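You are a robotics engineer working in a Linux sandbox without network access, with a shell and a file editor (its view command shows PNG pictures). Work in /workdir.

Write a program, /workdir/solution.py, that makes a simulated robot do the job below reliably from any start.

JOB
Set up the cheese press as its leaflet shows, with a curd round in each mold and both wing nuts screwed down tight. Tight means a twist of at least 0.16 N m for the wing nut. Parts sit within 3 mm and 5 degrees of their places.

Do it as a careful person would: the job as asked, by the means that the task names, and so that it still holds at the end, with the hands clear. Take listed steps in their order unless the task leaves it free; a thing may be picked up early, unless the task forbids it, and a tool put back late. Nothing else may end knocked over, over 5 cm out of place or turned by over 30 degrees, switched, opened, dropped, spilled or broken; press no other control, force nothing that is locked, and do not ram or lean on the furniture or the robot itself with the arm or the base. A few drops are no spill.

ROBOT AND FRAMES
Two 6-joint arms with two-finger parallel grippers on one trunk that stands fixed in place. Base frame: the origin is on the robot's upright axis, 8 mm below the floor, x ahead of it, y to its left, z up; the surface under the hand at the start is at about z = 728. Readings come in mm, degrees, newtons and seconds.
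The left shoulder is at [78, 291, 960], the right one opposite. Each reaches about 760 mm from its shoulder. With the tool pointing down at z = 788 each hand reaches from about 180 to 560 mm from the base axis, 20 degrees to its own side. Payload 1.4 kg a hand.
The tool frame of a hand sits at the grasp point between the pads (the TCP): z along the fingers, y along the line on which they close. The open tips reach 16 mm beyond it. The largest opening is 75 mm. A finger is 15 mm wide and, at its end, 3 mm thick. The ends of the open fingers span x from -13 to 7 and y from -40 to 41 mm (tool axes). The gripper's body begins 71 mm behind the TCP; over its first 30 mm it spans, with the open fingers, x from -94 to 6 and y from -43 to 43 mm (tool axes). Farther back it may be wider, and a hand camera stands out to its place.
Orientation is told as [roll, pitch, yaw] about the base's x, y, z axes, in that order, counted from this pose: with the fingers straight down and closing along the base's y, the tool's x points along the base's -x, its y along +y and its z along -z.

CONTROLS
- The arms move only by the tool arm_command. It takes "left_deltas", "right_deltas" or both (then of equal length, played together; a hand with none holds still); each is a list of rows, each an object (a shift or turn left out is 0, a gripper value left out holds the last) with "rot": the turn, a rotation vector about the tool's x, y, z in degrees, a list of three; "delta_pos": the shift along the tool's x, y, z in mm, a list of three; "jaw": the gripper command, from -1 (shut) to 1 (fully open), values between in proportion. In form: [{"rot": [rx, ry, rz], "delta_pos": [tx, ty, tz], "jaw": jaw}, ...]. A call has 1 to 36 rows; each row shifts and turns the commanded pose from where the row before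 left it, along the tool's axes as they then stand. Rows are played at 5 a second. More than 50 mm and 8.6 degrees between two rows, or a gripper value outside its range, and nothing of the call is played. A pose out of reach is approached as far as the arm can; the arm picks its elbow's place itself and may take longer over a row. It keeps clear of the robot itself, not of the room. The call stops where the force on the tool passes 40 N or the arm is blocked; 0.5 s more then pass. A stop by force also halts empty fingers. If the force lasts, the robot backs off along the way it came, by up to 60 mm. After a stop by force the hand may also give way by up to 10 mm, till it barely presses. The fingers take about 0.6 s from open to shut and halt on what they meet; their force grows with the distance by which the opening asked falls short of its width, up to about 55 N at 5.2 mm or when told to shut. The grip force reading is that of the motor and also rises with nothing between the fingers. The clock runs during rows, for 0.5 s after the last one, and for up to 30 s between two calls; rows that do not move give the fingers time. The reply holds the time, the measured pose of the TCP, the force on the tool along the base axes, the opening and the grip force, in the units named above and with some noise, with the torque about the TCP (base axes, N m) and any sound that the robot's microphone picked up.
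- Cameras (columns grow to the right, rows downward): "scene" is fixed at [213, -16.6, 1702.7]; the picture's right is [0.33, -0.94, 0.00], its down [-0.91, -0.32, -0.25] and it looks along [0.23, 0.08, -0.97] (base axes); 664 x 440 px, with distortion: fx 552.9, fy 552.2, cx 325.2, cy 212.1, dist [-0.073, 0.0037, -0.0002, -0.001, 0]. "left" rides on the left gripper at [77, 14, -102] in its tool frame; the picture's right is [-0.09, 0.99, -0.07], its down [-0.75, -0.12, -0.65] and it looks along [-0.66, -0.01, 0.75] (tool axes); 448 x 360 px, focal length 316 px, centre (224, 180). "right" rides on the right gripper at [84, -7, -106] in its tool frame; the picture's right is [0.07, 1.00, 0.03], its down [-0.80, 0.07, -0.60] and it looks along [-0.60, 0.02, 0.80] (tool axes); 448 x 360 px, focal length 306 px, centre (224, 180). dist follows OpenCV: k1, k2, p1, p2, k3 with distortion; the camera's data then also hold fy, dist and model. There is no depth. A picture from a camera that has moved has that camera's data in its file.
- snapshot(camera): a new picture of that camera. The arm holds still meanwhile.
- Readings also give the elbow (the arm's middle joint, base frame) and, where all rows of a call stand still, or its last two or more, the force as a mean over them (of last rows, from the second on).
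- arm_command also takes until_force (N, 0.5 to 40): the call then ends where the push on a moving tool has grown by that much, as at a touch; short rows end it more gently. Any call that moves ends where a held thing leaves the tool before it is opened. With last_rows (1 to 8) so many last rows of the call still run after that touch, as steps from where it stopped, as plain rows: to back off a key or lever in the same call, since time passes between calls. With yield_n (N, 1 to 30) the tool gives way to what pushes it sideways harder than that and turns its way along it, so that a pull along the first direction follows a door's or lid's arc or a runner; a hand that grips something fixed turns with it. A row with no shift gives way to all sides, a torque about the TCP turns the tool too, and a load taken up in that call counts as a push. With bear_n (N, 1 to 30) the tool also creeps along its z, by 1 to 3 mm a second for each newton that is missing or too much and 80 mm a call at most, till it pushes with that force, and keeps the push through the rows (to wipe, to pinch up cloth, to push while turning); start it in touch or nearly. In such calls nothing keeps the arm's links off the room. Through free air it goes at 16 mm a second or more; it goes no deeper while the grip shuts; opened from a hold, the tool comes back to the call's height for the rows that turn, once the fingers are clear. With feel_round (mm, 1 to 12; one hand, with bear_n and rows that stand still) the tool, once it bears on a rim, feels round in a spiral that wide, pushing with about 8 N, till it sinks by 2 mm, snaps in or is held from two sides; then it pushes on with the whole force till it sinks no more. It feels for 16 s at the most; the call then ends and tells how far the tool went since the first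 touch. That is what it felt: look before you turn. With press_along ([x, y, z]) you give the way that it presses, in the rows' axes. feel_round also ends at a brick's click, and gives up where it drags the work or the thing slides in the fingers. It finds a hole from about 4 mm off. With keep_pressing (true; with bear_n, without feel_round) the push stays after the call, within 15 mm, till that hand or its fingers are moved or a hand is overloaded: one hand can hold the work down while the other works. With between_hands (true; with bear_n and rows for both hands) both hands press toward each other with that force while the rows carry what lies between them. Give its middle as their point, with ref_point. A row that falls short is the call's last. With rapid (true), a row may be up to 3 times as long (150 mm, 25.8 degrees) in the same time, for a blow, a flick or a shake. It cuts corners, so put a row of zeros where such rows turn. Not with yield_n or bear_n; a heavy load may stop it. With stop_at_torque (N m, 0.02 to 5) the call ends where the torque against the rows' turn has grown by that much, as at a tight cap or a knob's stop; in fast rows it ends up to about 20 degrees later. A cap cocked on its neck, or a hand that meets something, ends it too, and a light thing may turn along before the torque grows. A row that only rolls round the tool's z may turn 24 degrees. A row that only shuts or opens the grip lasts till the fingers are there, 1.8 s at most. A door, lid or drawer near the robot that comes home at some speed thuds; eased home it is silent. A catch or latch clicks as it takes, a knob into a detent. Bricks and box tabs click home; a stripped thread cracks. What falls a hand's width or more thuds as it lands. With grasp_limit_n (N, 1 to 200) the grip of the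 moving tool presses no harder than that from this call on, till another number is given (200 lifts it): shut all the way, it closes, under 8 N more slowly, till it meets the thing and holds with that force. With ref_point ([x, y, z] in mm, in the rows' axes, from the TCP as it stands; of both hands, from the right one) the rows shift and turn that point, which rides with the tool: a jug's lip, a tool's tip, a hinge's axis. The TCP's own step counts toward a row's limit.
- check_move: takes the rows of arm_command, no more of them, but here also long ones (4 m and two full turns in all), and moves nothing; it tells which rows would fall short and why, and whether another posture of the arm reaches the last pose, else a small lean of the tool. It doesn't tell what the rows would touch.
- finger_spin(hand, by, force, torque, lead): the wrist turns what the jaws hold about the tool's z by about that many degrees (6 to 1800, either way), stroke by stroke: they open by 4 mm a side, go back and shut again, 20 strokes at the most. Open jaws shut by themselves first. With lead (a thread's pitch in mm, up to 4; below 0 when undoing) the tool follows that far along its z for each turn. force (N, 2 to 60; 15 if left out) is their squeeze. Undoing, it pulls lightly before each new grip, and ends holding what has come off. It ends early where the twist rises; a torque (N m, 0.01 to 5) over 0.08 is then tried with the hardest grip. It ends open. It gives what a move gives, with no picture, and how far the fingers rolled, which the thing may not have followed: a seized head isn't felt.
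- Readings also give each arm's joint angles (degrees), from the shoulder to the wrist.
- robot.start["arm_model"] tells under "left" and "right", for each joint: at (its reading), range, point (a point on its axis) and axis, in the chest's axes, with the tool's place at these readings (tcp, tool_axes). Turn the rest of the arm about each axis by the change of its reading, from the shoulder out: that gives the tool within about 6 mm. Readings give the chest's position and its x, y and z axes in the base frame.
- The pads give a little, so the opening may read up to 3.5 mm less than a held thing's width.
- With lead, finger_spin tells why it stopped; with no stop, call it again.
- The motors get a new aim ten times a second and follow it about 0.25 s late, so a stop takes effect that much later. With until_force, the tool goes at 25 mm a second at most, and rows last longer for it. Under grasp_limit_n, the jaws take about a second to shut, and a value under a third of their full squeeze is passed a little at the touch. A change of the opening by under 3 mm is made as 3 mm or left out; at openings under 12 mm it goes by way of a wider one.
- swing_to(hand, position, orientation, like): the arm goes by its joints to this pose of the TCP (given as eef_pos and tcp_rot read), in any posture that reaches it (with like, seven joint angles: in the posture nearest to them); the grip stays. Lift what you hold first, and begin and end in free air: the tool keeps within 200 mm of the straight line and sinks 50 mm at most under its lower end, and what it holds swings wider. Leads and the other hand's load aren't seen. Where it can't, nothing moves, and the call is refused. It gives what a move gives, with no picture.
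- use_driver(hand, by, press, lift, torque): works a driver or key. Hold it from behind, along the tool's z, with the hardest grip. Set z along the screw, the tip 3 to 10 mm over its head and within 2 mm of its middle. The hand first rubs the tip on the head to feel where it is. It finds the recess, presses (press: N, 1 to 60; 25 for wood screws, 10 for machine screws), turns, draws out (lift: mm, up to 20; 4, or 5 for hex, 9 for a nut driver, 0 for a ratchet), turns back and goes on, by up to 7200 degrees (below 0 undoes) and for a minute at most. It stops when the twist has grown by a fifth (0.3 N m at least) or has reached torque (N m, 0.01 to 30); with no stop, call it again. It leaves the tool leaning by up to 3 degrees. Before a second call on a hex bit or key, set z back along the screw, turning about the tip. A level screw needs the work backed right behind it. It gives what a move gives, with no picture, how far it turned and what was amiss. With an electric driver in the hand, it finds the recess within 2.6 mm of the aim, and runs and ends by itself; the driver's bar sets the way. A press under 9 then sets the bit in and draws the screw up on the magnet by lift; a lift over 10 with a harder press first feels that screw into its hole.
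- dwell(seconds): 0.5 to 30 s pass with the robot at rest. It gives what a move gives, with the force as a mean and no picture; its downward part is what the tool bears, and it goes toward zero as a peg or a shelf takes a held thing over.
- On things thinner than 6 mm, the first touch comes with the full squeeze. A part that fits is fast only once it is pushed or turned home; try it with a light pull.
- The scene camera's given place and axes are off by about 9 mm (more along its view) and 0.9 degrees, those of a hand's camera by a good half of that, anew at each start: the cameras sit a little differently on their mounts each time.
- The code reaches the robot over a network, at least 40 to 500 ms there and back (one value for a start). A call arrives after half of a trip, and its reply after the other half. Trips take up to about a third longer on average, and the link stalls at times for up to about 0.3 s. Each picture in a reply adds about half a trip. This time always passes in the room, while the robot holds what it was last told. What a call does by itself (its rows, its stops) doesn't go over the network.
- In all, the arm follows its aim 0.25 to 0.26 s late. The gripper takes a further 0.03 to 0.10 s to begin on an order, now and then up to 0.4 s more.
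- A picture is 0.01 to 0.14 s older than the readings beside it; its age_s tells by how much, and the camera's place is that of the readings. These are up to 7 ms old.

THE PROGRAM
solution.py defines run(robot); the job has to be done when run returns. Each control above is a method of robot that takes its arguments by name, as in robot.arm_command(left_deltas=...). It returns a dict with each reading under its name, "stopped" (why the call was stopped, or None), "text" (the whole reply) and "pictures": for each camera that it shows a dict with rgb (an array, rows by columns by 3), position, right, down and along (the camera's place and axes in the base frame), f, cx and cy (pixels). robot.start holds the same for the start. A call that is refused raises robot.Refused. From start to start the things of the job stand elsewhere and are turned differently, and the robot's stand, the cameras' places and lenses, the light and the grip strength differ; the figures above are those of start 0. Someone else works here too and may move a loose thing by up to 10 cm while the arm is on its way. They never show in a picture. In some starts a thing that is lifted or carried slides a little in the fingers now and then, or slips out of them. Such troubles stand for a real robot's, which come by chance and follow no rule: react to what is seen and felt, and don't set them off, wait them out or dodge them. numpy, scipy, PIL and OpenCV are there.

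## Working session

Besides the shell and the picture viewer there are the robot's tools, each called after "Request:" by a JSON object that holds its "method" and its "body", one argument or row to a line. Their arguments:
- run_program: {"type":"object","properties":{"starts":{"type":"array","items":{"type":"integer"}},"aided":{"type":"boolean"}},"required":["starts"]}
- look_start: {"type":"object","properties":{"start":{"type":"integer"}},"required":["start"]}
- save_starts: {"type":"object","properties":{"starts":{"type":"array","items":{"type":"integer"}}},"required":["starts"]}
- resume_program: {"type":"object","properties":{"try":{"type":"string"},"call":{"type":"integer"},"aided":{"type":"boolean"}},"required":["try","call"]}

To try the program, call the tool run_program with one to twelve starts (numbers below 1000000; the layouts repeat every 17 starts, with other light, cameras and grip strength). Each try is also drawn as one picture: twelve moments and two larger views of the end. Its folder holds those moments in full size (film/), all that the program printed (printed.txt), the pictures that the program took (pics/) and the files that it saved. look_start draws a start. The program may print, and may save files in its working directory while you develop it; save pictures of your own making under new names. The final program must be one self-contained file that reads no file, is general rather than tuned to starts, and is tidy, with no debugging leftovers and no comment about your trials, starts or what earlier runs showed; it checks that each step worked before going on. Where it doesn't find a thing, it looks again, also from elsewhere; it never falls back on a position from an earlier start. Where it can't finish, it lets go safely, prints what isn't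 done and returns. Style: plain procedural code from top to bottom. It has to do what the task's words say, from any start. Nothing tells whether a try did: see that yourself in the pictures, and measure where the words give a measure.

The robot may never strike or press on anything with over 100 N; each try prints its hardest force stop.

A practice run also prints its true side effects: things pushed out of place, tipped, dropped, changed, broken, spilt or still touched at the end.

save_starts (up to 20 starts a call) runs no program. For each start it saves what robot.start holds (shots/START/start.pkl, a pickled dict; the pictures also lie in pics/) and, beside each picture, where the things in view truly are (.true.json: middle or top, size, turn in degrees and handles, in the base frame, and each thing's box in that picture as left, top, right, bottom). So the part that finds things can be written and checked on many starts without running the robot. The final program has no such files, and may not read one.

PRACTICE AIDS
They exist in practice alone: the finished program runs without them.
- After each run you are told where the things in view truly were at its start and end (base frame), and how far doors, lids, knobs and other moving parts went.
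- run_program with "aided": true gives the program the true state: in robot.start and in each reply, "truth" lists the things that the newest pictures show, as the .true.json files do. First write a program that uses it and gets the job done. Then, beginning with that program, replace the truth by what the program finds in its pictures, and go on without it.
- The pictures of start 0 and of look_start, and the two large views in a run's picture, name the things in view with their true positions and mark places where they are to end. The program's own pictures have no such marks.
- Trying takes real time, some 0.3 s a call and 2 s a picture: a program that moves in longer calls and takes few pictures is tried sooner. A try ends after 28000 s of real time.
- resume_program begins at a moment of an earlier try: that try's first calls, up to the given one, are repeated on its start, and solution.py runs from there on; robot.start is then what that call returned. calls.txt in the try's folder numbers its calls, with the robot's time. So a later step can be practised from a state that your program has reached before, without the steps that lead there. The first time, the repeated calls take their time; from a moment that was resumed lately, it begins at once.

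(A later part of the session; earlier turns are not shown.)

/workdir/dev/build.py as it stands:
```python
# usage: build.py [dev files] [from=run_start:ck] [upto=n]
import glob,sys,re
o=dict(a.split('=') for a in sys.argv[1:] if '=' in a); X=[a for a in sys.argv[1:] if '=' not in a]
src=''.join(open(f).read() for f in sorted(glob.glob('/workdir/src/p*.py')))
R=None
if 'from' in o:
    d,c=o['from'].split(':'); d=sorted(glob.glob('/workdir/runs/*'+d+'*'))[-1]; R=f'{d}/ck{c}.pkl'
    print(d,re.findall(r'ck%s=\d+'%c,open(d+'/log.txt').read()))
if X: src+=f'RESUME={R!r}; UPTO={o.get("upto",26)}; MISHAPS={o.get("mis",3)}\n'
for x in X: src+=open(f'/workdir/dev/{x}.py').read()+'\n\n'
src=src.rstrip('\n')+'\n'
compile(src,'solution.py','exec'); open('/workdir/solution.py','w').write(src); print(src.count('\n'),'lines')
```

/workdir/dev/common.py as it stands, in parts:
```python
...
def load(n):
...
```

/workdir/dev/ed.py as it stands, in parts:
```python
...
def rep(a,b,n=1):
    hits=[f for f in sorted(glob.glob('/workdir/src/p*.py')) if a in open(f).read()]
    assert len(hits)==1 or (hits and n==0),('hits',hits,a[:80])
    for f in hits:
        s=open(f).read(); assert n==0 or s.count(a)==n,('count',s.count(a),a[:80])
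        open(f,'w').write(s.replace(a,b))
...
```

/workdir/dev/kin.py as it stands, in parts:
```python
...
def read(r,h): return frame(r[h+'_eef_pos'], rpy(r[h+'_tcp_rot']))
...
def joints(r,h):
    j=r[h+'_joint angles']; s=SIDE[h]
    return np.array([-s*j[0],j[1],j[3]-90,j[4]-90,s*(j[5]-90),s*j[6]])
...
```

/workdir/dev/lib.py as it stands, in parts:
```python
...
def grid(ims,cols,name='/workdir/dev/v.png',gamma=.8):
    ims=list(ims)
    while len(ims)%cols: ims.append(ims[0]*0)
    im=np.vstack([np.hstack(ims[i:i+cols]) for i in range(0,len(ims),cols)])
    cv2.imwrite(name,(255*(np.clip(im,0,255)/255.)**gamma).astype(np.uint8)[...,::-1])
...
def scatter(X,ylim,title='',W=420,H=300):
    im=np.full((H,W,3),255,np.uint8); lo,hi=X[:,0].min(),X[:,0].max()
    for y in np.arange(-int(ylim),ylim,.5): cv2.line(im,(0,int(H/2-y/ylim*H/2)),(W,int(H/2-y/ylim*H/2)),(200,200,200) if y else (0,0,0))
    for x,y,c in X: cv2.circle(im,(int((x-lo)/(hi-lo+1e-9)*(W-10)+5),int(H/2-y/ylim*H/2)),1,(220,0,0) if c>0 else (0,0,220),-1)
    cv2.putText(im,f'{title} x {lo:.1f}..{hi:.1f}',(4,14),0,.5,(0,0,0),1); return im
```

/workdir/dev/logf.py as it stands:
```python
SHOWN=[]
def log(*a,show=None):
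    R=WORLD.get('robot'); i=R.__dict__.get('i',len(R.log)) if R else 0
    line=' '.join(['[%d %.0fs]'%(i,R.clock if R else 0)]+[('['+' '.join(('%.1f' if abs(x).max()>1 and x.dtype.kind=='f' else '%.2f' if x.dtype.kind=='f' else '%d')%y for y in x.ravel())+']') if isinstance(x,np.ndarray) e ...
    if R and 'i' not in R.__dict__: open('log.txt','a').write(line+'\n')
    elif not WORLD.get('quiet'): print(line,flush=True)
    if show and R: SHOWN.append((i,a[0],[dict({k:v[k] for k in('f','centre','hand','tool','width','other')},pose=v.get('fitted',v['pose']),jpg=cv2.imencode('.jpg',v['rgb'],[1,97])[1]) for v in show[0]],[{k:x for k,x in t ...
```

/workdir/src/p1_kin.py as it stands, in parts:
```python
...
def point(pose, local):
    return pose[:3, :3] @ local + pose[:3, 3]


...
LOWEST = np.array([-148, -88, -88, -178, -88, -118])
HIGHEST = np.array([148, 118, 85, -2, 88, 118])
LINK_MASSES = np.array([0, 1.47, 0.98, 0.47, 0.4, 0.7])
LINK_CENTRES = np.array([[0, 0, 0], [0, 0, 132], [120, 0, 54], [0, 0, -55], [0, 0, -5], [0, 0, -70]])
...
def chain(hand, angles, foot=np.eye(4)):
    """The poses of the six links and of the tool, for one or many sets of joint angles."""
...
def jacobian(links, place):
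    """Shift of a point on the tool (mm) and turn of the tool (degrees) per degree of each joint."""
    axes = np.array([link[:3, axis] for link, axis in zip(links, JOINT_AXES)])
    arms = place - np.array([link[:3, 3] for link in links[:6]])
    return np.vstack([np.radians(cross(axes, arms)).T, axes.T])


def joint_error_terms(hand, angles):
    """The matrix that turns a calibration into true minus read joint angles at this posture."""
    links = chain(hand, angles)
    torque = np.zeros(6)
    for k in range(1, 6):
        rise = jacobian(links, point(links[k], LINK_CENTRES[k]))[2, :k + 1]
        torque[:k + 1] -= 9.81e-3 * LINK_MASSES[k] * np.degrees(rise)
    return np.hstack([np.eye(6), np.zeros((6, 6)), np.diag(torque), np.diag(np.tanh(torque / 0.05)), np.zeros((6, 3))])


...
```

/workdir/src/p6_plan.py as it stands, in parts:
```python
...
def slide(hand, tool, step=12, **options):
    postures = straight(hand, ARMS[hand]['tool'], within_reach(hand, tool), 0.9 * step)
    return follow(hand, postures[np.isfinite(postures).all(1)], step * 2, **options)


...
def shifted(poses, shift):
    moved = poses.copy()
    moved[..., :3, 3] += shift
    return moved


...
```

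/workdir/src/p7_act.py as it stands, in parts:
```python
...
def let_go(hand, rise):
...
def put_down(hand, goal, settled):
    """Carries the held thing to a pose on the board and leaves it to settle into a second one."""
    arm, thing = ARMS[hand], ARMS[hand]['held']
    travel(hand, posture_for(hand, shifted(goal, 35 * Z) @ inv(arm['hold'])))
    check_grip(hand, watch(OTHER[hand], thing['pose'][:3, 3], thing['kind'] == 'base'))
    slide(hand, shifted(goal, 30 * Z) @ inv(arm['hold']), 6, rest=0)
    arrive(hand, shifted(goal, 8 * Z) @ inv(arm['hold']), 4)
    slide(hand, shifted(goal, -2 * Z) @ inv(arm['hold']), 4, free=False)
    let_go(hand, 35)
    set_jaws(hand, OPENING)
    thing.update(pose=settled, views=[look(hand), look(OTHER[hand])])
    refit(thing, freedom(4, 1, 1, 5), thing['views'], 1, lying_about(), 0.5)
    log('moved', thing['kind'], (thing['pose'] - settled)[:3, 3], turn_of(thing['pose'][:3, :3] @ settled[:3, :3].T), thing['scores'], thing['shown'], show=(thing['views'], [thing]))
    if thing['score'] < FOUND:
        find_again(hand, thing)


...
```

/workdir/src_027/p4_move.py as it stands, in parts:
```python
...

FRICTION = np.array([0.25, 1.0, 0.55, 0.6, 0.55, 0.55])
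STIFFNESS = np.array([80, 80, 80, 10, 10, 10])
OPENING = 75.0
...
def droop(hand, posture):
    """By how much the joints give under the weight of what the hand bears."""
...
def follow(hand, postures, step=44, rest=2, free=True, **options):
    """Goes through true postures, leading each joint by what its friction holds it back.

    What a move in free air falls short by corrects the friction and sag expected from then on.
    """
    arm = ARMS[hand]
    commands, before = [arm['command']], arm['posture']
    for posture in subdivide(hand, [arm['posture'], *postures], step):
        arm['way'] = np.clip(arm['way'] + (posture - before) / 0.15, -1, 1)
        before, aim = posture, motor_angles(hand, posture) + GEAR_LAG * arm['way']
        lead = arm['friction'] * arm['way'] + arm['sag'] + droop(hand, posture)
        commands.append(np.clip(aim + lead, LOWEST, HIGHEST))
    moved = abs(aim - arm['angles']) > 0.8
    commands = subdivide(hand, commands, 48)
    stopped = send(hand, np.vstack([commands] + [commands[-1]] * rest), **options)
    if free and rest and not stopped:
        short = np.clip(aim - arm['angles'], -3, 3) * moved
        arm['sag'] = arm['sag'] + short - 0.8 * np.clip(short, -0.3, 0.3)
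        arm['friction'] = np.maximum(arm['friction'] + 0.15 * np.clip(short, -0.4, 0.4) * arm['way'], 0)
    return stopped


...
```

```bash
cd /workdir/dev; cat t47.py; echo ------; cat t49.py; ls; cat ed.py
```

```text
from lib import *
def grav(h,q): return np.diag(joint_error_terms(h,q)[:,12:18])
D=[]
for d in sorted(glob.glob('/workdir/runs/02[45679]_*')):
    R=Replay(os.path.basename(d))
    if R.start['clock']>0: continue
    for h in HANDS:
        q0=read_angles(R.start,h); T=forward(h,q0); seg=0
        for i,(n,k,o) in enumerate(R.log,1):
            if n=='swing_to' and k['hand']==h and not isinstance(o,str): q0=read_angles(o,h)
            if n!='arm_command' or h+'_deltas' not in k or isinstance(o,str): continue
            Ts=[T]
            for r in k[h+'_deltas']: Ts.append(Ts[-1]@frame(r['delta_pos'],turn(np.array(r['rot']))))
            T=Ts[-1]; q=read_angles(o,h)
            if o['stopped'] or 'out of reach' in o['text']: T=forward(h,q); seg+=1
            else: D.append(dict(run=os.path.basename(d),h=h,i=i,seg=seg,C=inverse(h,np.array(Ts)),q0=q0,q=q,tau=grav(h,q),w=o[h+'_grip_width'],ff=o[h+'_finger_force'],t=o['clock'],f=np.array(o[h+'_contact_force'])))
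            q0=q
pickle.dump(D,open('cache/fric.pkl','wb')); print(len(D))
------
from lib import *
D=pickle.load(open('cache/fric.pkl','rb')); I=[]; RES=[[] for j in range(6)]; P=[]
def feats(h,q,s,tau):
    J=jacobian(chain(h,q),np.array([300,155*SIDE[h],1000.]))
    return np.hstack([np.diag(s),np.diag(s*abs(tau)),np.diag(tau),inv(J)])
mean=np.r_[.25,.5,.4,.5,.55,.6, 0,.07,.07,.5,.8,0, np.zeros(12)]; sd=np.r_[[.3]*6, .001,.05,.05,.5,.5,.001, .001,.05,.05,.5,.5,.001, 5,5,5,.7,.7,.7]
for key in sorted({(e['run'],e['h']) for e in D}):
    A=[];b=[];M=[]
    for e in D:
        if (e['run'],e['h'])!=key or e['seg'] or e['ff']>2 or not np.isfinite(e['C']).all(): continue
        dq=e['q']-e['q0']; dc=np.diff(e['C'],axis=0); s=np.sign(dq)
        if abs(dc[-2:]).max()>1e-3: continue
        F=feats(e['h'],e['q'],s,e['tau'])
        for j in np.flatnonzero((abs(dq)>.3)&~(dc*s<-.01).any(0)): A.append(F[j]); b.append(e['C'][-1,j]-e['q'][j]); M.append((j,s[j],e['tau'][j],abs(dq[j]),abs(dc[np.flatnonzero(abs(dc).max(1)>1e-3)[-1],j]) if abs(dc).max()>1e-3 else 0,e['q'][j]))
    if len(b)<200: continue
    A=np.array(A);b=np.array(b);w=np.ones(len(b))
    for _ in range(5):
        x=mean+np.linalg.solve((A.T*w)@A/.15**2+np.diag(sd**-2.),(A.T*w)@(b-A@mean)/.15**2); r=b-A@x; w=1/(1+(r/.3)**2)
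    P.append(x)
    for m,rr in zip(M,r): RES[m[0]].append((*m[1:],rr))
P=np.array(P); print(len(P)); print(P.mean(0).reshape(4,6).round(3).tolist()); print(P.std(0).reshape(4,6).round(3).tolist())
RES=[np.array(r) for r in RES]; print([round(1.48*np.median(abs(r[:,-1])),3) for r in RES])
grid([scatter(np.c_[np.log10(r[:,3]+.02),r[:,-1]*r[:,0],r[:,0]],1.2,f'j{j+1} vs log last step') for j,r in enumerate(RES)],3,gamma=1)
alldry.sh
ba.py
ba1.pkl
ba12.pkl
ba15.pkl
ba2.py
ba3.py
ba7.pkl
build.py
cache
cal1.pkl
cal12.pkl
cal15.pkl
cal7.pkl
ck.py
cmp.py
common.py
dims.py
dims2.py
dry.py
e1.py
e2.py
e3.py
ed.py
kin.py
lg.sh
lib.py
logf.py
m0.png
m1.png
m2.png
mks.py
mont.py
pic.py
probe.py
rec.py
rp.py
sh.py
sm.py
t1.py
t10.py
t11.py
t12.py
t13.py
t14.py
t15.pkl
t15.py
t16.py
t17.py
t18.py
t19.py
t2.py
t20.py
t21.py
t22.py
t23.py
t3.py
t30.py
t31.py
t32.py
t33.py
t34.py
t35.py
t36.py
t37.py
t4.py
t40.py
t41.py
t42.py
t43.py
t44.py
t45.py
t46.py
t47.py
t48.py
t49.py
t5.py
t6.py
t7.py
t8.py
t9.py
tr.py
v.png
v1.png
v102.png
v108.png
v15.pkl
x1.py
x2.py
x3.py
x4.py
x5.py
x6.py
x7.py
import glob
def rep(a,b,n=1):
    hits=[f for f in sorted(glob.glob('/workdir/src/p*.py')) if a in open(f).read()]
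    assert len(hits)==1 or (hits and n==0),('hits',hits,a[:80])
    for f in hits:
        s=open(f).read(); assert n==0 or s.count(a)==n,('count',s.count(a),a[:80])
        open(f,'w').write(s.replace(a,b))
def func(name,new):
    import re
    for f in sorted(glob.glob('/workdir/src/p*.py')):
        s=open(f).read(); m=re.search(r'^def %s\(.*?\n\n\n'%name,s,re.S|re.M)
        if m:
            open(f,'w').write(s[:m.start()]+(new.strip('\n')+'\n\n\n' if new else '')+s[m.end():]); return
    raise Exception('no '+name)
```

```bash
cd /workdir; cat src/p6_plan.py
```

```text
# ---------------------------------------------------------------- planning ways and grips

# Balls that cover an arm with some room to spare: link, place on it, radius.
ARM_BALLS = [*[(1, (0, 0, z), 55) for z in (190, 264)], *[(2, (x, 0, 55), 48) for x in (40, 95, 150, 200, 245)],
             *[(3, (x, 0, -74), 42) for x in (0, 35, 65)], (3, (30, 0, -35), 42),
             *[(6, (-44, 0, z), 37) for z in (-100, -125, -150)],
             *[(6, (x, y, -74), 17) for x in np.linspace(-83, -9, 5) for y in np.linspace(-38, 38, 5)],
             *[(6, (x, 0, -125), 16) for x in (0, 20, 40, 60)]]
CAMERA_RADIUS = 20
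WIDEST = 475


def finger_balls(opening):
    balls = []
    for z in (14.7, 11, 6, 0, -8, -18, -30, -43, -54):
        least, most, _, back = (np.interp(-z, -FINGER[:, 0], column) for column in FINGER.T[1:])
        count = 2 + int((most - least - back) / max(0.7 * back, 5))
        balls += [(x, side * (opening + back) / 2, z, back / 2) for side in (1, -1)
                  for x in np.linspace(least + back / 2, most - back / 2, count)]
    return np.array(balls)


def arm_balls(hand, postures, opening, loaded=True):
    """The places (posture, ball, xyz) and radii of balls that cover an arm and what it holds."""
    arm, links = ARMS[hand], chain(hand, postures, foot_error(hand))
    on_tool = [finger_balls(opening), [[*point(mount(hand), -13 * Z), CAMERA_RADIUS]]]
    if loaded and arm['held']:
        skin = carry(arm['hold'], SHAPES[arm['held']['kind']]['skin'] * arm['held']['size'])
        on_tool.append(np.c_[skin, np.zeros(len(skin))])
    on_tool = np.vstack(on_tool)
    places = [carry(links[link], np.array([place], float)) for link, place, _ in ARM_BALLS]
    return (np.concatenate([carry(links[6], on_tool[:, :3]), *places], -2),
            np.r_[on_tool[:, 3], [radius for _, _, radius in ARM_BALLS]])


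def map_clutter(bare):
    """A cautious guess at the height of whatever stands beside and behind the board."""
    board, points = WORLD['board'], at_height(PLAN, ground(PLAN) + 10)
    ahead = board['pose'][:2, 1] * np.sign(board['pose'][0, 1])
    behind = (PLAN - board['pose'][:2, 3]) @ ahead > -169 * board['size'][1]
    clutter = ndimage.binary_opening((bare < 0.15) & (off_board(PLAN) > 5) & behind, iterations=2)
    for thing in WORLD['things']:
        clutter &= distance(thing, points) > 25
    breadth = ndimage.maximum_filter(ndimage.distance_transform_edt(clutter), 25) * CELL
    WORLD['clutter'] = np.maximum(clutter * np.minimum(1.5 * breadth, 60), behind * (off_board(PLAN) - 130))
    WORLD['to_clutter'] = ndimage.distance_transform_edt(WORLD['clutter'] < 25) * CELL


def on_map(name, points):
    cells = np.clip(((points[..., :2] - PLAN[0, 0]) / CELL).astype(int), 0, np.array(PLAN.shape[:2]) - 1)
    return WORLD[name][cells[..., 0], cells[..., 1]]


def clearance(hand, postures, opening, things, loaded=True):
    """The least gap between the arm and its surroundings in each posture.

    Not loaded, it rates grips: the fingers may then graze the ground, and an idle other arm counts as parked.
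    """
    arm, other = ARMS[hand], ARMS[OTHER[hand]]
    points, radii = arm_balls(hand, postures, opening, loaded)
    above = points[..., 2] - WORLD['board']['pose'][2, 3]
    clutter = on_map('clutter', points)
    as_read = forward(hand, postures + arm['angles'] - arm['posture']) @ inv(tool_at(hand, postures))
    x, y, z = np.moveaxis(carry(as_read, points), -1, 0)
    gaps = np.min([np.where(clutter > 0, above + BOARD_THICKNESS - clutter, 99), WIDEST - abs(y),
                   np.hypot(np.maximum(x - PLATE_FRONT, 0), z - np.clip(z, PLATE_LOW, PLATE_HIGH))
                   + 8 * (radii == CAMERA_RADIUS),
                   np.maximum(np.hypot(x - 60, abs(y) - 300) - 60, abs(z - 920) - 70),
                   np.hypot(x + 40, np.maximum(abs(y) - 40, 0)) - 85], 0)
    for thing in things:
        near = norm(points - middle(thing), axis=-1) < SHAPES[thing['kind']]['reach'] + radii + 30
        gaps[near] = np.minimum(gaps[near], distance(thing, points[near]))
    for posture in (other['posture'], *other['ahead']) if loaded or other['held'] else [PARKED[OTHER[hand]]]:
        places, sizes = arm_balls(OTHER[hand], posture, other['width'])
        near = ((points > places.min(0) - 110) & (points < places.max(0) + 110)).all(-1)
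        gaps[near] = np.minimum(gaps[near], (cdist(points[near], places) - sizes).min(1))
    to_ground = np.minimum(np.maximum(above, off_board(points)), above + BOARD_THICKNESS) - radii
    return np.minimum(gaps - radii, to_ground if loaded else 2.5 * to_ground + 3.5).min(1)


def joint_room(postures):
    """How many degrees the joint nearest to its limit has left; below zero if out of reach."""
    room = np.minimum(postures - LOWEST, HIGHEST - postures).min(-1)
    return np.nan_to_num(np.minimum(room, (postures[..., 2] + 66) / 2), nan=-99)


def room(hand, postures):
    return joint_room(postures - ARMS[hand]['calibration'][:6])


def lying_about(but=None):
    return [thing for thing in WORLD['things']
            if thing is not but and all(thing is not arm['held'] for arm in ARMS.values())]


def straight(hand, start, goal, step):
    """The postures that take the tool from one pose to another along a straight line."""
    shift, rotation = goal[:3, 3] - start[:3, 3], turn_of(goal[:3, :3] @ start[:3, :3].T)
    count = 1 + int(max(norm(shift), 3 * norm(rotation)) / step)
    return posture_for(hand, np.array([frame(start[:3, 3] + shift * part, turn(rotation * part) @ start[:3, :3])
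                                       for part in np.linspace(0, 1, count + 1)[1:]]))


def ways_to(hand, goal):
    """Lists of postures that lead to a goal: level ones for a loaded hand, then many by length."""
    arm, chance = ARMS[hand], np.random.default_rng(0)
    start, ways = arm['posture'], [[]]
    for _ in range(400):
        marks = np.sort(chance.choice([0, 0, 0.2, 0.5, 0.8, 1, 1], chance.integers(1, 4)))
        stops = start + np.outer(marks, goal - start)
        inward, upward, aside = chance.random((3, len(stops), 1)) ** 1.5
        stops += (HOME - stops) * ([0, 1, 1, 1, 0.5, 0] * inward + [0.6, 0, 0, 0, 0, 0] * aside ** 3)
        stops -= upward * [0, 40, 0, 0, 0, 0]
        if room(hand, stops).min() > 0 and stops[:, 1].min() > -35:
            ways.append(list(np.repeat(stops, 2, 0)))
    ways.sort(key=lambda way: sum(norm(step * [1, 1, 1, 0.7, 0.5, 0.3]) + 3 for step in np.diff([start, *way, goal], axis=0)))
    ends = arm['tool'], tool_at(hand, goal)
    for rise in (140, 100, 70, 45, 20, 0) if arm['held'] else ():
        up, over = (shifted(end, Z * (max(ends[0][2, 3], ends[1][2, 3]) + rise - end[2, 3])) for end in ends)
        way = np.vstack([straight(hand, a, b, 30) for a, b in ((ends[0], up), (up, over), (over, ends[1]))])
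        if room(hand, way).min() > 0 and abs(np.diff(way, axis=0)).max() < 30:
            ways.insert(0, list(way))
    return ways


def free_way(hand, goal):
    """The first way to a posture that keeps well clear of everything, or else the clearest; None if all are blocked."""
    arm, best, best_gap = ARMS[hand], None, -np.inf
    for way in ways_to(hand, goal):
        postures = np.vstack([arm['posture'], subdivide(hand, [arm['posture'], *way, goal], 20)])
        gaps = clearance(hand, postures, max(arm['width'], arm['opening']), lying_about())
        gone = 0.3 * np.r_[0, norm(np.diff(tool_at(hand, postures)[:, :3, 3], axis=0), axis=1).cumsum()]
        wanted = np.minimum(np.minimum(gaps[0] + gone, gaps[-1] + gone[-1] - gone) - 5, 22)
        if (gaps - wanted).min() > best_gap and (gaps > np.minimum(wanted, 3)).all():
            best, best_gap = [*way, goal], (gaps - wanted).min()
        if best_gap >= 0:
            break
    return best


def travel(hand, *goals, rest=2):
    """Goes to the first of the postures to which there is a free way."""
    arm, way = ARMS[hand], next(filter(None, (free_way(hand, goal) for goal in goals)), None)
    if not way:
        raise RuntimeError(f'no free way for the {hand} arm')
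    step = 44 if not arm['held'] else 14 if arm['held']['kind'] == 'base' else 32
    stopped = follow(hand, way, step, rest)
    if stopped and (stopped != 'out of reach' or abs(arm['posture'] - way[-1]).max() > 8):
        raise RuntimeError(f'the {hand} arm was stopped: {stopped}')


def within_reach(hand, tool):
    """A pose of the tool, turned by a few degrees if the arm does not reach it otherwise."""
    leans = sorted(itertools.product(range(-9, 10, 3), repeat=3), key=norm)
    tools = tool @ [frame(rotation=turn(lean)) for lean in leans]
    reached = room(hand, posture_for(hand, tools)) > -2
    if not reached.any():
        raise RuntimeError(f'the {hand} arm does not reach')
    return tools[reached.argmax()]


def slide(hand, tool, step=12, **options):
    postures = straight(hand, ARMS[hand]['tool'], within_reach(hand, tool), 0.9 * step)
    return follow(hand, postures[np.isfinite(postures).all(1)], step * 2, **options)


def grip_on(place, depth, rotation):
    """A tool pose in a thing's frame that has a place between the fingers, depth mm past the TCP."""
    return frame(place, rotation @ DOWN) @ frame([-np.interp(depth, [0, 13], [-2, 2]), 0, -depth])


# Where each kind is held: place, depth between the fingers, turn of the hand, width, handicap.
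HANDLES = {
    'base': [((ROD_X, 0, z), -2, turn(Z * spin), 2 * ROD_RADIUS, 3 * abs(np.cos(np.radians(spin))))
             for z in (110, 150) for spin in range(0, 360, 30)],
    'pan': [((x, 36.2, 10), 11, turn(Z * spin), 3, abs(x) / 8) for x in range(-32, 33, 8) for spin in (0, 180)],
    'bar': [((x, 0, 10), 8, turn(0 * Z), 30.6, abs(x) / 8) for x in range(-36, 37, 12)],
    'curd': [((0, 0, 22), depth, turn(0 * Z), 46, depth / 3) for depth in (6, 12)],
    'mold': [((0, 0, z), 6, turn(0 * Z), 55.7, (46 - z) / 7) for z in (46, 32)],
    'follower': [((0, 0, 32), 7, turn(0 * Z), 22, 0)],
    'spring': [((0, 0, z), depth, turn(0 * Z), 17, depth / 2) for z, depth in ((15, 8), (15, 12))],
    'washer': [((0, 0, 5.2), 12.5, turn(0 * Z), 24, 0)],
    'nut': [((0, 0, 14.4), 8, turn(Z * 90), WING_SPAN, 0), ((0, 0, 5.5), 12.5, turn(0 * Z), 15.5, 3),
            *[((0, 0, 5.8), 12, turn(X * 90) @ turn(Z * spin), OVER_HUB, 0) for spin in (0, 180)]]}
STEEPEST = {'pan': 30, 'bar': 40, 'washer': 50, 'nut': 50, 'base': 80}


def grips(thing):
    """The ways to hold a thing: the tool's pose in its frame, the width held, and a handicap.

    For a thing that is awkward to get at, skewed copies of them are added.
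    """
    kind = thing['kind']
    steepest, scale = STEEPEST.get(kind, 110), WORLD['scale']
    skews = [np.zeros(6), *np.random.default_rng(0).uniform(-1, 1, (24 * thing['awkward'], 6))]
    found = [(grip_on(np.array(place) * scale, depth, rotation @ turn(Y * pitch) @ turn(skew[:3] * [14, 5, 4 if width == WING_SPAN else 14]))
              @ frame(skew[3:] * [2, 0, 2]), width * scale,
              handicap + abs(pitch) / (30 if kind == 'base' else 10) + 3 * norm(skew))
             for place, depth, rotation, width, handicap in HANDLES[kind]
             for pitch in range(-steepest, steepest + 1, 5 if steepest == 50 else 10) for skew in skews]
    return [np.array(column) for column in zip(*found)]


def symmetries(thing):
    """The turns in its own frame that leave a thing looking the same."""
    kind, centre = thing['kind'], SHAPES[thing['kind']]['middle'] * Z * thing['size']
    spins = range(0, 360, 15 if is_round(kind) else 180)
    flips = (0, 180) if kind in ('bar', 'curd', 'mold', 'spring', 'washer') else (0,)
    return np.array([frame(centre, turn(Z * spin) @ turn(X * flip)) @ frame(-centre) for flip in flips for spin in spins])


def way_out(tools):
    """The direction in which open fingers leave a thing: between upward and backward."""
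    closing = tools[..., :3, 1]
    return unit(Z - closing * closing[..., 2:] - tools[..., :3, 2])


def shifted(poses, shift):
    moved = poses.copy()
    moved[..., :3, 3] += shift
    return moved


def rate_tools(hand, stages, opening, things):
    """How good each of many tool poses is; stages holds them and the poses that the hand passes with them."""
    postures = posture_for(hand, np.array(stages))
    spare = room(hand, postures).min(0)
    gaps = np.where(spare > 0, 7.0, -4)
    for stage in postures:
        left = np.flatnonzero(gaps > -4)
        for batch in (left[first:first + 2000] for first in range(0, len(left), 2000)):
            gaps[batch] = np.minimum(gaps[batch], clearance(hand, stage[batch], opening, things, False))
    worth = -12 * np.exp(-gaps / 2.5) - 12 / (np.clip(spare, 0, 12) + 2) - abs(postures[..., 5].mean(0)) / 120
    return np.where(gaps > -4, worth, -np.inf)


def rate_grips(hand, thing, poses, moves, slack, things, wanted=True):
    """For each wanted grip on a thing at any of these poses: the best tool pose and its worth.

    The fingers stand open by slack; the hand makes the given moves, or goes along its way out if none.
    """
    holds, widths, _ = grips(thing)
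    copies = (np.array(poses)[:, None] @ symmetries(thing)).reshape(-1, 4, 4)
    tools = copies @ holds[:, None]
    worth = np.full(tools.shape[:2], -np.inf)
    for width in np.unique(widths):
        chosen = ((widths == width) & wanted)[:, None] & (tools[..., 2, 2] < -0.1)
        some = tools[chosen]
        stages = [move @ some for move in moves] or [shifted(some, back * way_out(some)) for back in (0, 15, 45)]
        worth[chosen] = rate_tools(hand, stages, min(width + slack, OPENING), things)
    if not moves:
        worth -= 8 * screened(middle(thing) - 10 * X, (tools @ mount(hand))[..., :3, 3] + 15 * Z)
        for tried in ARMS[hand]['tried']:
            worth -= 5 * (norm((tools - tried) * [50, 50, 50, 1], axis=(-2, -1)) < 35)
    return tools[np.arange(len(tools)), worth.argmax(1)], worth.max(1)
```

```bash
cd /workdir/dev; cat > t50.py <<'E'
from lib import *
D=pickle.load(open('cache/fric.pkl','rb'))
a=np.array([.26,.29,.33,.49,.56,.59]); b=np.array([0,.089,.087,.36,.8,0]); c=np.array([0,-.014,-.026,-.07,-.49,0])
old=np.array([.25,1,.55,.6,.55,.55])
R=[[] for j in range(6)]
for n,e in enumerate(D):
    if e['seg'] or e['ff']>2 or not np.isfinite(e['C']).all(): continue
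    dq=e['q']-e['q0']; dc=np.diff(e['C'],axis=0); s=np.sign(dq)
    if abs(dc[-2:]).max()>1e-3: continue
    err=e['C'][-1]-e['q']
    for j in np.flatnonzero((abs(dq)>.3)&~(dc*s<-.01).any(0)):
        R[j].append((hash((e['run'],e['h']))%1000,e['t'],e['q'][j],s[j],e['tau'][j],err[j],err[j]-s[j]*old[j],err[j]-s[j]*(a[j]+b[j]*abs(e['tau'][j]))-c[j]*e['tau'][j]))
R=[np.array(r) for r in R]
for j,r in enumerate(R):
    same=(r[1:,0]==r[:-1,0])&(r[1:,1]-r[:-1,1]<6)&(abs(r[1:,2]-r[:-1,2])<6)
    ss=same&(r[1:,3]==r[:-1,3]); so=same&(r[1:,3]!=r[:-1,3])
    cl=np.clip(r[:,-1],-1,1)
    print(j,len(r),'old %.2f new %.2f'%(1.48*np.median(abs(r[:,-2])),1.48*np.median(abs(r[:,-1]))),'corr same dir %.2f opp %.2f'%(np.corrcoef(cl[1:][ss],cl[:-1][ss])[0,1],np.corrcoef(cl[1:][so],cl[:-1][so])[0,1]),ss.sum(),so.sum())
grid([scatter(np.c_[r[:,4],r[:,5],r[:,3]],2.5,f'j{j+1} err vs tau') for j,r in enumerate(R) if j in(1,2,3)],3,gamma=1)
E
python t50.py
```

```text
0 2167 old 0.25 new 0.25 corr same dir 0.61 opp 0.57 351 339
1 2479 old 0.41 new 0.33 corr same dir 0.56 opp 0.33 482 69
2 2657 old 0.57 new 0.48 corr same dir 0.70 opp 0.56 335 278
3 2726 old 0.42 new 0.40 corr same dir 0.55 opp 0.33 485 286
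4 2128 old 0.27 new 0.19 corr same dir 0.34 opp 0.25 210 290
5 2401 old 0.28 new 0.27 corr same dir 0.64 opp 0.38 246 353
```

View /workdir/dev/v.png

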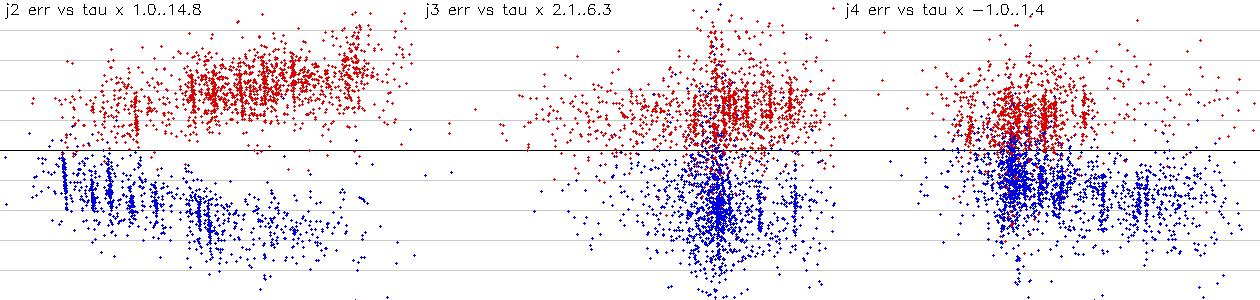

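```bash
cd /workdir/dev; cp -r ../src ../src_029b; cat > e.py <<'E'
from ed import *
rep('''def joint_error_terms(hand, angles):
    """The matrix that turns a calibration into true minus read joint angles at this posture."""
    links = chain(hand, angles)
    torque = np.zeros(6)
    for k in range(1, 6):
        rise = jacobian(links, point(links[k], LINK_CENTRES[k]))[2, :k + 1]
        torque[:k + 1] -= 9.81e-3 * LINK_MASSES[k] * np.degrees(rise)
    return''','''def own_weight(hand, angles):
    """The torques (N m) that the arm's weight puts on its joints."""
    links, torque = chain(hand, angles), np.zeros(6)
    for k in range(1, 6):
        rise = jacobian(links, point(links[k], LINK_CENTRES[k]))[2, :k + 1]
        torque[:k + 1] -= 9.81e-3 * LINK_MASSES[k] * np.degrees(rise)
    return torque


def joint_error_terms(hand, angles):
    """The matrix that turns a calibration into true minus read joint angles at this posture."""
    torque = own_weight(hand, angles)
    return''')
rep('''FRICTION = np.array([0.25, 1.0, 0.55, 0.6, 0.55, 0.55])
''','''# By how many degrees friction holds each joint back: unloaded, and more for each N m of load.
FRICTION = np.array([0.25, 0.29, 0.25, 0.45, 0.55, 0.55])
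LOAD_FRICTION = np.array([0, 0.089, 0.08, 0.36, 0.7, 0])
''')
rep('''        lead = arm['friction'] * arm['way'] + arm['sag'] + droop(hand, posture)
        commands.append(np.clip(aim + lead, LOWEST, HIGHEST))''','''        friction = arm['friction'] + LOAD_FRICTION * abs(own_weight(hand, posture))
        commands.append(np.clip(aim + friction * arm['way'] + arm['sag'] + droop(hand, posture), LOWEST, HIGHEST))''')
rep('''arm['friction'] = np.maximum(arm['friction'] + 0.15 * np.clip(short, -0.4, 0.4) * arm['way'], 0)''',
'''arm['friction'] = arm['friction'] + 0.12 * np.clip(short, -0.4, 0.4) * arm['way']''')
rep('''    slide(hand, shifted(goal, -2 * Z) @ inv(arm['hold']), 4, free=False)
    let_go(hand, 35)''','''    for depth in (2, 7, 12, 17):
        slide(hand, shifted(goal, -depth * Z) @ inv(arm['hold']), 4, free=False)
        log('down', (thing['pose'] - goal)[:3, 3], arm['force'])
        if (thing['pose'] - goal)[2, 3] < 2.5:
            break
    let_go(hand, 35)''')
E
python e.py; cat alldry.sh; cat dry.py | head -80; grep -n "^def relax" -A4 ../src/p7_act.py
```

```text
(python dry.py 102 103 104 105 106 107 108 109 > /tmp/a.txt 2>&1 &  python dry.py 110 111 112 113 114 115 116 117 118 > /tmp/b.txt 2>&1; wait); cat /tmp/a.txt /tmp/b.txt | cut -c1-150 | sed -E 's/([0-9])\.[0-9]+/\1/g; s/ +/ /g; s/\[ ?-?0[^]]*\]//; s/tipped 0//' | awk '/^1[0-9][0-9]$/{printf "\n"} {printf "%s |",$0}'
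# dry run of the planning with a perfect arm: dry.py dN | run:ck
from lib import *
import warnings,traceback; warnings.simplefilter('ignore')
import lib
G=lib.__dict__; ROWS=[0]; EXPECT={}
class Rb:
    class Refused(Exception): pass
def _send(hand,commands,**o):
    a=ARMS[hand]; ROWS[0]+=len(commands)+4; assert np.isfinite(commands).all(),'nan'
    for r in rows_through(hand,commands): assert norm(r['delta_pos'])<50 and norm(r['rot'])<8.6,r
    a['command']=a['angles']=commands[-1]; a['friction']=np.zeros(6); a['sag']=np.zeros(6); a['load']=0
    a['width']=a['opening'] or EXPECT.get(hand,40*WORLD['scale'])
    a['posture']=true_angles(hand,a['angles'],a['way']); a['tool']=tool_at(hand,a['posture'])
    if a['held']: a['held']['pose']=a['tool']@a['hold']
    n=[t for t in WORLD['things'] if 'twists' in t and not t.get('tight')]
    a['torque']=Z*(.1+(max(0,NUT_SEAT-n[0]['height'])*3.5 if n else 0))
def _look(hand):
    a=ARMS[hand]; p=a['tool']@mount(hand); return dict(pose=p,fitted=p,hand=hand)
def _fit(things,fr,views,*a,**k):
    for t in things:
        t.update(score=.9,scores=np.ones(len(views)),shown=np.ones(len(views),int))
        if t['kind']=='nut' and WORLD['base'] and abs(in_press(t['pose'][:3,3])[2]-ROD_TOP-5)<1 and 'height' not in t: t['pose']=shifted(t['pose'],-7.5*Z)
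    for v in views: v['fitted']=v['pose']
_close=close_on
def _close_on(h,t,w): EXPECT[h]=w; r=_close(h,t,w); ARMS[h]['load']=0; return r
_sd=screw_down
def _screw(n,x): EXPECT.clear(); _sd(n,x)
def _log(*a,show=None):
    if a[0]=='take' and (VERB or a[1]=='nut' or a[-1] or float(a[6])<-14): print('  ',*a[1:],flush=True)
    if a[0] in('spots',) or VERB and a[0] in('goal','direct'): print('  ',*a)
_tv=travel
def _travel(h,*g,rest=2): WORLD['lastgoal']=g[0]; _tv(h,*g,rest=rest)
G.update(travel=_travel,send=_send,look=_look,fit=_fit,close_on=_close_on,screw_down=_screw,log=_log,coloured_right=lambda *a:1)
VERB='v' in sys.argv
for n in [a for a in sys.argv[1:] if a!='v']:
    WORLD.clear(); WORLD['level']=np.eye(4)
    if ':' in n: ck(*n.split(':'))
    else: restore(None,f'/workdir/dev/cache/p{n}.pkl')
    WORLD['robot']=Rb; print(n); t0=time.time(); ROWS[0]=0
    for h in HANDS: ARMS[h]['opening']=75; _send(h,ARMS[h]['angles'][None]) if 0 else ARMS[h].update(command=ARMS[h]['angles'])
    try:
        for _ in range(20):
            if undone(): next_step()
            if _==0: cv2.imwrite(f'/tmp/top{n}.png',topview(n)[...,::-1])
        clear_hands()
    except RuntimeError as e: print('   FAIL',undone()[0],e,[f.name for f in traceback.extract_tb(e.__traceback__)][2:])
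    if undone(): pickle.dump((ARMS,{k:x for k,x in WORLD.items() if k!='robot'}),open(f'cache/pf{n}.pkl','wb'))
    print('   cpu %.0f s, motion %.0f s, undone %d'%(time.time()-t0,ROWS[0]/5,len(undone())),flush=True)
323:def relax(hand):
324-    """Takes the strain off the arm, so that it neither presses nor jumps when the fingers open."""
325-    send(hand, subdivide(hand, [ARMS[hand]['command'], ARMS[hand]['angles']], 15))
326-
327-
```

```bash
cd /workdir/dev; sed -i "s/^G=lib.__dict__; /G=lib.__dict__; G['LOAD_FRICTION']=np.zeros(6); /" dry.py; python build.py logf ck x5 rec mis=5 upto=30; time bash alldry.sh
```

```text
2337 lines

102 | spots pan left -2 [468. 192.]  | nut [234 135 747] tilt 90 right 51 -4   | spots nut left -2 [300. 216.]  | nut [300. 216. 748] tilt 0 left 10 -3   | nut [ 275 -245 749] tilt 1 right 10 -4   | cpu 23 s, motion 1366 s, undone 0 |
103 | spots pan left -2 [444. 156.]  | spots curd left -2 [420. 312.]  | spots spring left -2 [384. 252.]  | spots mold right -5 [420 312] tipped 8 | bar [308 100 710] tilt 1 right 30 -14   | nut [ 426 -169 725] tilt 2 right 3 -8   | spots nut right -2 [384. 216.]  | nut [384. 216. 725] tilt 0 left 10 -4   | nut [582 223 724] tilt 86 left 48 -6   | spots nut right -3 [ 552. -144.]  | nut [ 552. -144. 725] tilt 0 right 10 -4   | cpu 28 s, motion 1482 s, undone 0 |
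104 | spots pan left -2 [372. 264.]  | spots bar left -2 [528. 120.]  | spots spring left -2 [492. 264.]  | spots washer left -3 [516. 240.]  | nut [ 341 -156 734] tilt 88 right 52 -4   | spots nut left -2 [384. 228.]  | nut [384. 228. 735] tilt 0 left 10 -3   | nut [429 158 734 ] tilt 91 left 73 -4   | spots nut right -2 [ 528. -156.]  | nut [ 528. -156. 735] tilt 0 right 10 -3   | cpu 23 s, motion 1480 s, undone 0 |
105 | spots pan left -3 [420. 264.]  | spring [182 -24 725] tilt 92 left 696 -43  AWKWARD | spots spring left -11 [312 203] tipped 16 | washer [171 233 721] tilt 8 left 377 -20  AWKWARD | nut [ 302 -180 738] tilt 90 right 52 -5   | spots nut left -2 [396. 228.]  | nut [396. 228. 738] tilt 0 left 10 -3   | nut [545 283 724] tilt 97 left 73 -5   | spots nut right -2 [ 408. -192.]  | nut [ 408. -192. 738] tilt 0 right 10 -3   | cpu 47 s, motion 1434 s, undone 0 |
106 | spots pan left -2 [396. 228.]  | spots bar right -2 [ 468. -132.]  | spots spring left -2 [480. 264.]  | spots spring left -2 [444. 276.]  | spots washer left -2 [480. 216.]  | pan [396. 228. 728] tilt 0 left 93 -14   | spots mold right -4 [372 228] tipped 8 | nut [ 336 -152 728] tilt 2 left 8 -5   | nut [565 316 725] tilt 94 left 72 -10   | spots nut right -7 [ 468. -120.]  | nut [ 468. -120. 727] tilt 0 right 10 -3   | cpu 30 s, motion 1464 s, undone 0 |
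107 | spots pan right -2 [ 468. -192.]  | bar [393 -3 739] tilt 3 left 32 -15   | spots bar left -4 [384. 180.]  | pan [ 468. -192. 742] tilt 0 right 106 -17   | nut [ 431 -235 741] tilt 1 right 5 -7   | spots nut right -3 [384. 192.]  | nut [384. 192. 741] tilt 0 left 10 -4   | nut [309 186 727] tilt 89 left 72 -4   | spots nut right -2 [ 396. -216.]  | nut [ 396. -216. 741] tilt 0 right 10 -4   | cpu 25 s, motion 1432 s, undone 0 |
108 | spots pan right -2 [300. 180.]  | curd [625 39 738] tilt 90 right 16 -19   | spots curd right -11 [ 518 -112] tipped 8 | nut [450 24 736] tilt 92 right 52 -5   | spots nut left -2 [336. 204.]  | nut [336. 204. 738] tilt 0 left 10 -3   | nut [ 314. -282 738] tilt 0 right 31 -6   | spots nut right -2 [ 384. -240.]  | nut [ 384. -240. 738] tilt 0 right 10 -4   | cpu 29 s, motion 1412 s, undone 0 |
109 | spots pan right -2 [ 492. -108.]  | spots bar left -3 [384. 168.]  | curd [724 68 743] tilt 86 left 999 -27  AWKWARD | spots curd left -8 [418 250] tipped 16 | nut [ 400 -271 743] tilt 4 left 22 -15   | spots nut left -3 [468. 228.]  | nut [468. 228. 742] tilt 0 left 10 -4   | nut [375 213 741] tilt 88 left 51 -5   | spots nut right -2 [ 384. -228.]  | nut [ 384. -228. 742] tilt 0 right 10 -4   | cpu 36 s, motion 1461 s, undone 0 |
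110 | spots pan left -2 [456. 180.]  | spots follower left -2 [288. 240.]  | nut [290 117 739] tilt 90 right 51 -5   | spots nut left -2 [300. 216.]  | nut [300. 216. 740] tilt 0 left 10 -3   | nut [ 301 -255 740] tilt 0 right 31 -6   | spots nut right -2 [ 360. -228.]  | nut [ 360. -228. 740] tilt 0 right 10 -3   | cpu 25 s, motion 1409 s, undone 0 |
111 | spots pan right -2 [ 480. -228.]  | spots bar right -2 [ 468. -348.]  | spots washer right -2 [ 348. -216.]  | nut [ 355 -330 729] tilt 88 right 73 -5   | spots nut left -2 [528. 120.]  | nut [528. 120. 732] tilt 0 left 10 -4   | nut [660 10 730] tilt 89 right 485 -25  AWKWARD | spots nut right -3 [ 348. -252.]  | nut [ 348. -252. 732] tilt 0 right 10 -3   | cpu 32 s, motion 1507 s, undone 0 |
112 | spots pan right -2 [ 468. -228.]  | spots bar right -7 [ 396. -228.]  | spots washer left -2 [384. 168.]  | nut [ 358 -337 735] tilt 94 right 47 -7   | spots nut left -2 [384. 168.]  | nut [384. 168. 738] tilt 0 left 10 -3   | nut [448 150 737] tilt 92 left 54 -11   | spots nut right -2 [ 408. -228.]  | nut [ 408. -228. 738] tilt 0 right 10 -3   | cpu 24 s, motion 1493 s, undone 0 |
113 | spots pan left -2 [552. 72.]  | bar [376 8 733] tilt 3 left 49 -15   | spots bar left -4 [432. 240.]  | nut [ 355 -246 735] tilt 3 left 2 -7   | spots nut left -2 [408. 216.]  | nut [408. 216. 735] tilt 0 left 10 -3   | nut [570 242 733] tilt 92 left 71 -5   | spots nut right -2 [ 468. -228.]  | nut [ 468. -228. 735] tilt 0 right 10 -3   | cpu 30 s, motion 1428 s, undone 0 |
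114 | spots pan right -2 [ 504. -240.]  | spots bar right -2 [ 396. -144.]  | spots curd left -2 [348. 192.]  | nut [ 374 -287 742] tilt 3 right 5 -6   | spots nut right -2 [348. 192.]  | nut [348. 192. 741] tilt 0 left 10 -4   | nut [405 151. 739] tilt 93 left 73 -4   | spots nut right -2 [ 372. -228.]  | nut [ 372. -228. 741] tilt 0 right 10 -3   | cpu 29 s, motion 1452 s, undone 0 |
115 | spots pan right -2 [ 396. -228.]  | spots spring left -2 [432. 180.]  | nut [276 187 739] tilt 89 right 71 -5   | spots nut left -2 [300. 180.]  | nut [300. 180. 741] tilt 0 left 10 -3   | nut [ 299 -266 741] tilt 1 right 10 -4   | cpu 24 s, motion 1401 s, undone 0 |
116 | spots pan left -2 [456. 204.]  | spots bar right -6 [516. -72.]  | curd [ 658 -250 747] tilt 25 right 132 -19  AWKWARD | nut [ 399 -193 743] tilt 1 right 5 -13   | spots nut right -8 [407 215] tipped 8 | nut [408. 216. 743] tilt 0 left 10 -4   | nut [439 300 740] tilt 97 left 52 -5   | spots nut right -2 [ 384. -180.]  | nut [ 384. -180. 743] tilt 0 right 10 -4   | cpu 37 s, motion 1434 s, undone 0 |
117 | spots pan right -2 [ 444. -180.]  | spots bar left -3 [504. 156.]  | spots mold right -2 [ 444. -156.]  | nut [ 280 -199 746] tilt 90 right 73 -4   | spots nut left -2 [432. 216.]  | nut [432. 216. 747] tilt 0 left 10 -3   | nut [294 213 745] tilt 89 left 52 -7   | spots nut right -4 [ 444. -156.]  | nut [ 444. -156. 747] tilt 0 right 10 -3   | cpu 29 s, motion 1482 s, undone 0 |
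118 | spots pan left -2 [336. 360.]  | spots bar left -2 [336. 216.]  | spots spring left -2 [384. 240.]  | spots washer right -3 [480. -84.]  | nut [ 355 -102 739] tilt 89 right 73 -5   | spots nut left -2 [480. 324.]  | nut [480. 324. 740] tilt 0 left 10 -3   | nut [263 232 727] tilt 91 left 1805 -13  AWKWARD | spots nut right -2 [ 480. -108.]  | nut [ 480. -108. 740] tilt 0 right 10 -3   | cpu 25 s, motion 1482 s, undone 0 |
real	4m17.011s
user	7m50.110s
sys	0m22.512s
```

Request:
{"method": "run_program", "body": {
  "starts": [119,121,124,127,129,130,131,132],
  "aided": true
}}

```text
start 119: the simulator could not run this start; take another

start 121: the simulator could not run this start; take another

start 124: the simulator could not run this start; take another

start 127: the simulator could not run this start; take another

start 129: the simulator could not run this start; take another

start 130: the simulator could not run this start; take another

start 131: the simulator could not run this start; take another

start 132: the simulator could not run this start; take another
```

```bash
cd /workdir; ls runs | tail -12; df -h /workdir /tmp | cat; du -sh runs dev shots 2>/dev/null; free -m; python -c "import ast;ast.parse(open('solution.py').read())"; ls -la solution.py
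```

```text
029_start120
029_start122
029_start125
029_start128
030_start119
030_start121
030_start124
030_start127
030_start129
030_start130
030_start131
030_start132
Filesystem      Size  Used Avail Use% Mounted on
/dev/vda        252G   12G   70G  15% /
/dev/vda        252G   12G   70G  15% /
8.5G	runs
2.0G	dev
68M	shots
               total        used        free      shared  buff/cache   available
Mem:            3984         348        3420          13         455        3635
Swap:              0           0           0
-rw-r--r-- 1 agent agent 115679 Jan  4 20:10 solution.py
```

Request:
{"method": "look_start", "body": {
  "start": 119
}}

```text
clock: 0.0
left_eef_pos: [312.6, 114.6, 968.4]
left_tcp_rot: [-0.6, 0.3, -0.3]
left_contact_force: [0.3, -0.3, 0.0]
left_wrist_torque: [-0.01, -0.02, -0.01]
left_grip_width: 75.0
left_finger_force: 0.0
left_joint angles: [31.7, 17.0, 0.0, 87.7, 75.2, 89.3, 31.4]
left_elbow: [143.0, 249.1, 1212.9]
right_eef_pos: [312.8, -112.6, 967.5]
right_tcp_rot: [-0.1, -0.1, 0.9]
right_contact_force: [0.4, 0.0, 0.2]
right_wrist_torque: [0.01, -0.06, -0.02]
right_grip_width: 75.0
right_finger_force: 0.1
right_joint angles: [32.5, 17.4, 0.0, 87.3, 75.3, 90.2, 31.5]
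right_elbow: [143.1, -247.0, 1212.0]
chest position: [0.2, -0.2, 960.0]
chest axes: [[1.0, -0.0005, 0.0], [0.0005, 1.0, 0.0], [0.0, 0.0, 1.0]]
pictures: runs/031_start119/pics/000_scene.png, runs/031_start119/pics/000_right.png, runs/031_start119/pics/000_left.png
```

```bash
cd /workdir; ls -laR runs/030_start119 | head -20; cat runs/030_start119/printed.txt 2>/dev/null | head
```

```text
runs/030_start119:
total 132
drwxr-xr-x  4 agent agent   4096 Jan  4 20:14 .
drwxr-xr-x 72 agent agent   4096 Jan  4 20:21 ..
drwxr-xr-x  2 agent agent   4096 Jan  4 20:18 .link
drwxr-xr-x  2 agent agent   4096 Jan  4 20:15 pics
-rw-r--r--  1 agent agent      0 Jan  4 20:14 printed.txt
-rw-r--r--  1 agent agent 115679 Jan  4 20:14 solution.py

runs/030_start119/.link:
total 484
drwxr-xr-x 2 agent agent 4096 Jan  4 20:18 .
drwxr-xr-x 4 agent agent 4096 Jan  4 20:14 ..
-rw-r--r-- 1 agent agent 5291 Jan  1  1970 answer0
-rw-r--r-- 1 agent agent 4062 Jan  1  1970 answer1
-rw-r--r-- 1 agent agent 2533 Jan  1  1970 answer10
-rw-r--r-- 1 agent agent 4076 Jan  1  1970 answer11
-rw-r--r-- 1 agent agent 2367 Jan  1  1970 answer12
-rw-r--r-- 1 agent agent 4080 Jan  1  1970 answer13
-rw-r--r-- 1 agent agent 2367 Jan  1  1970 answer14
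```

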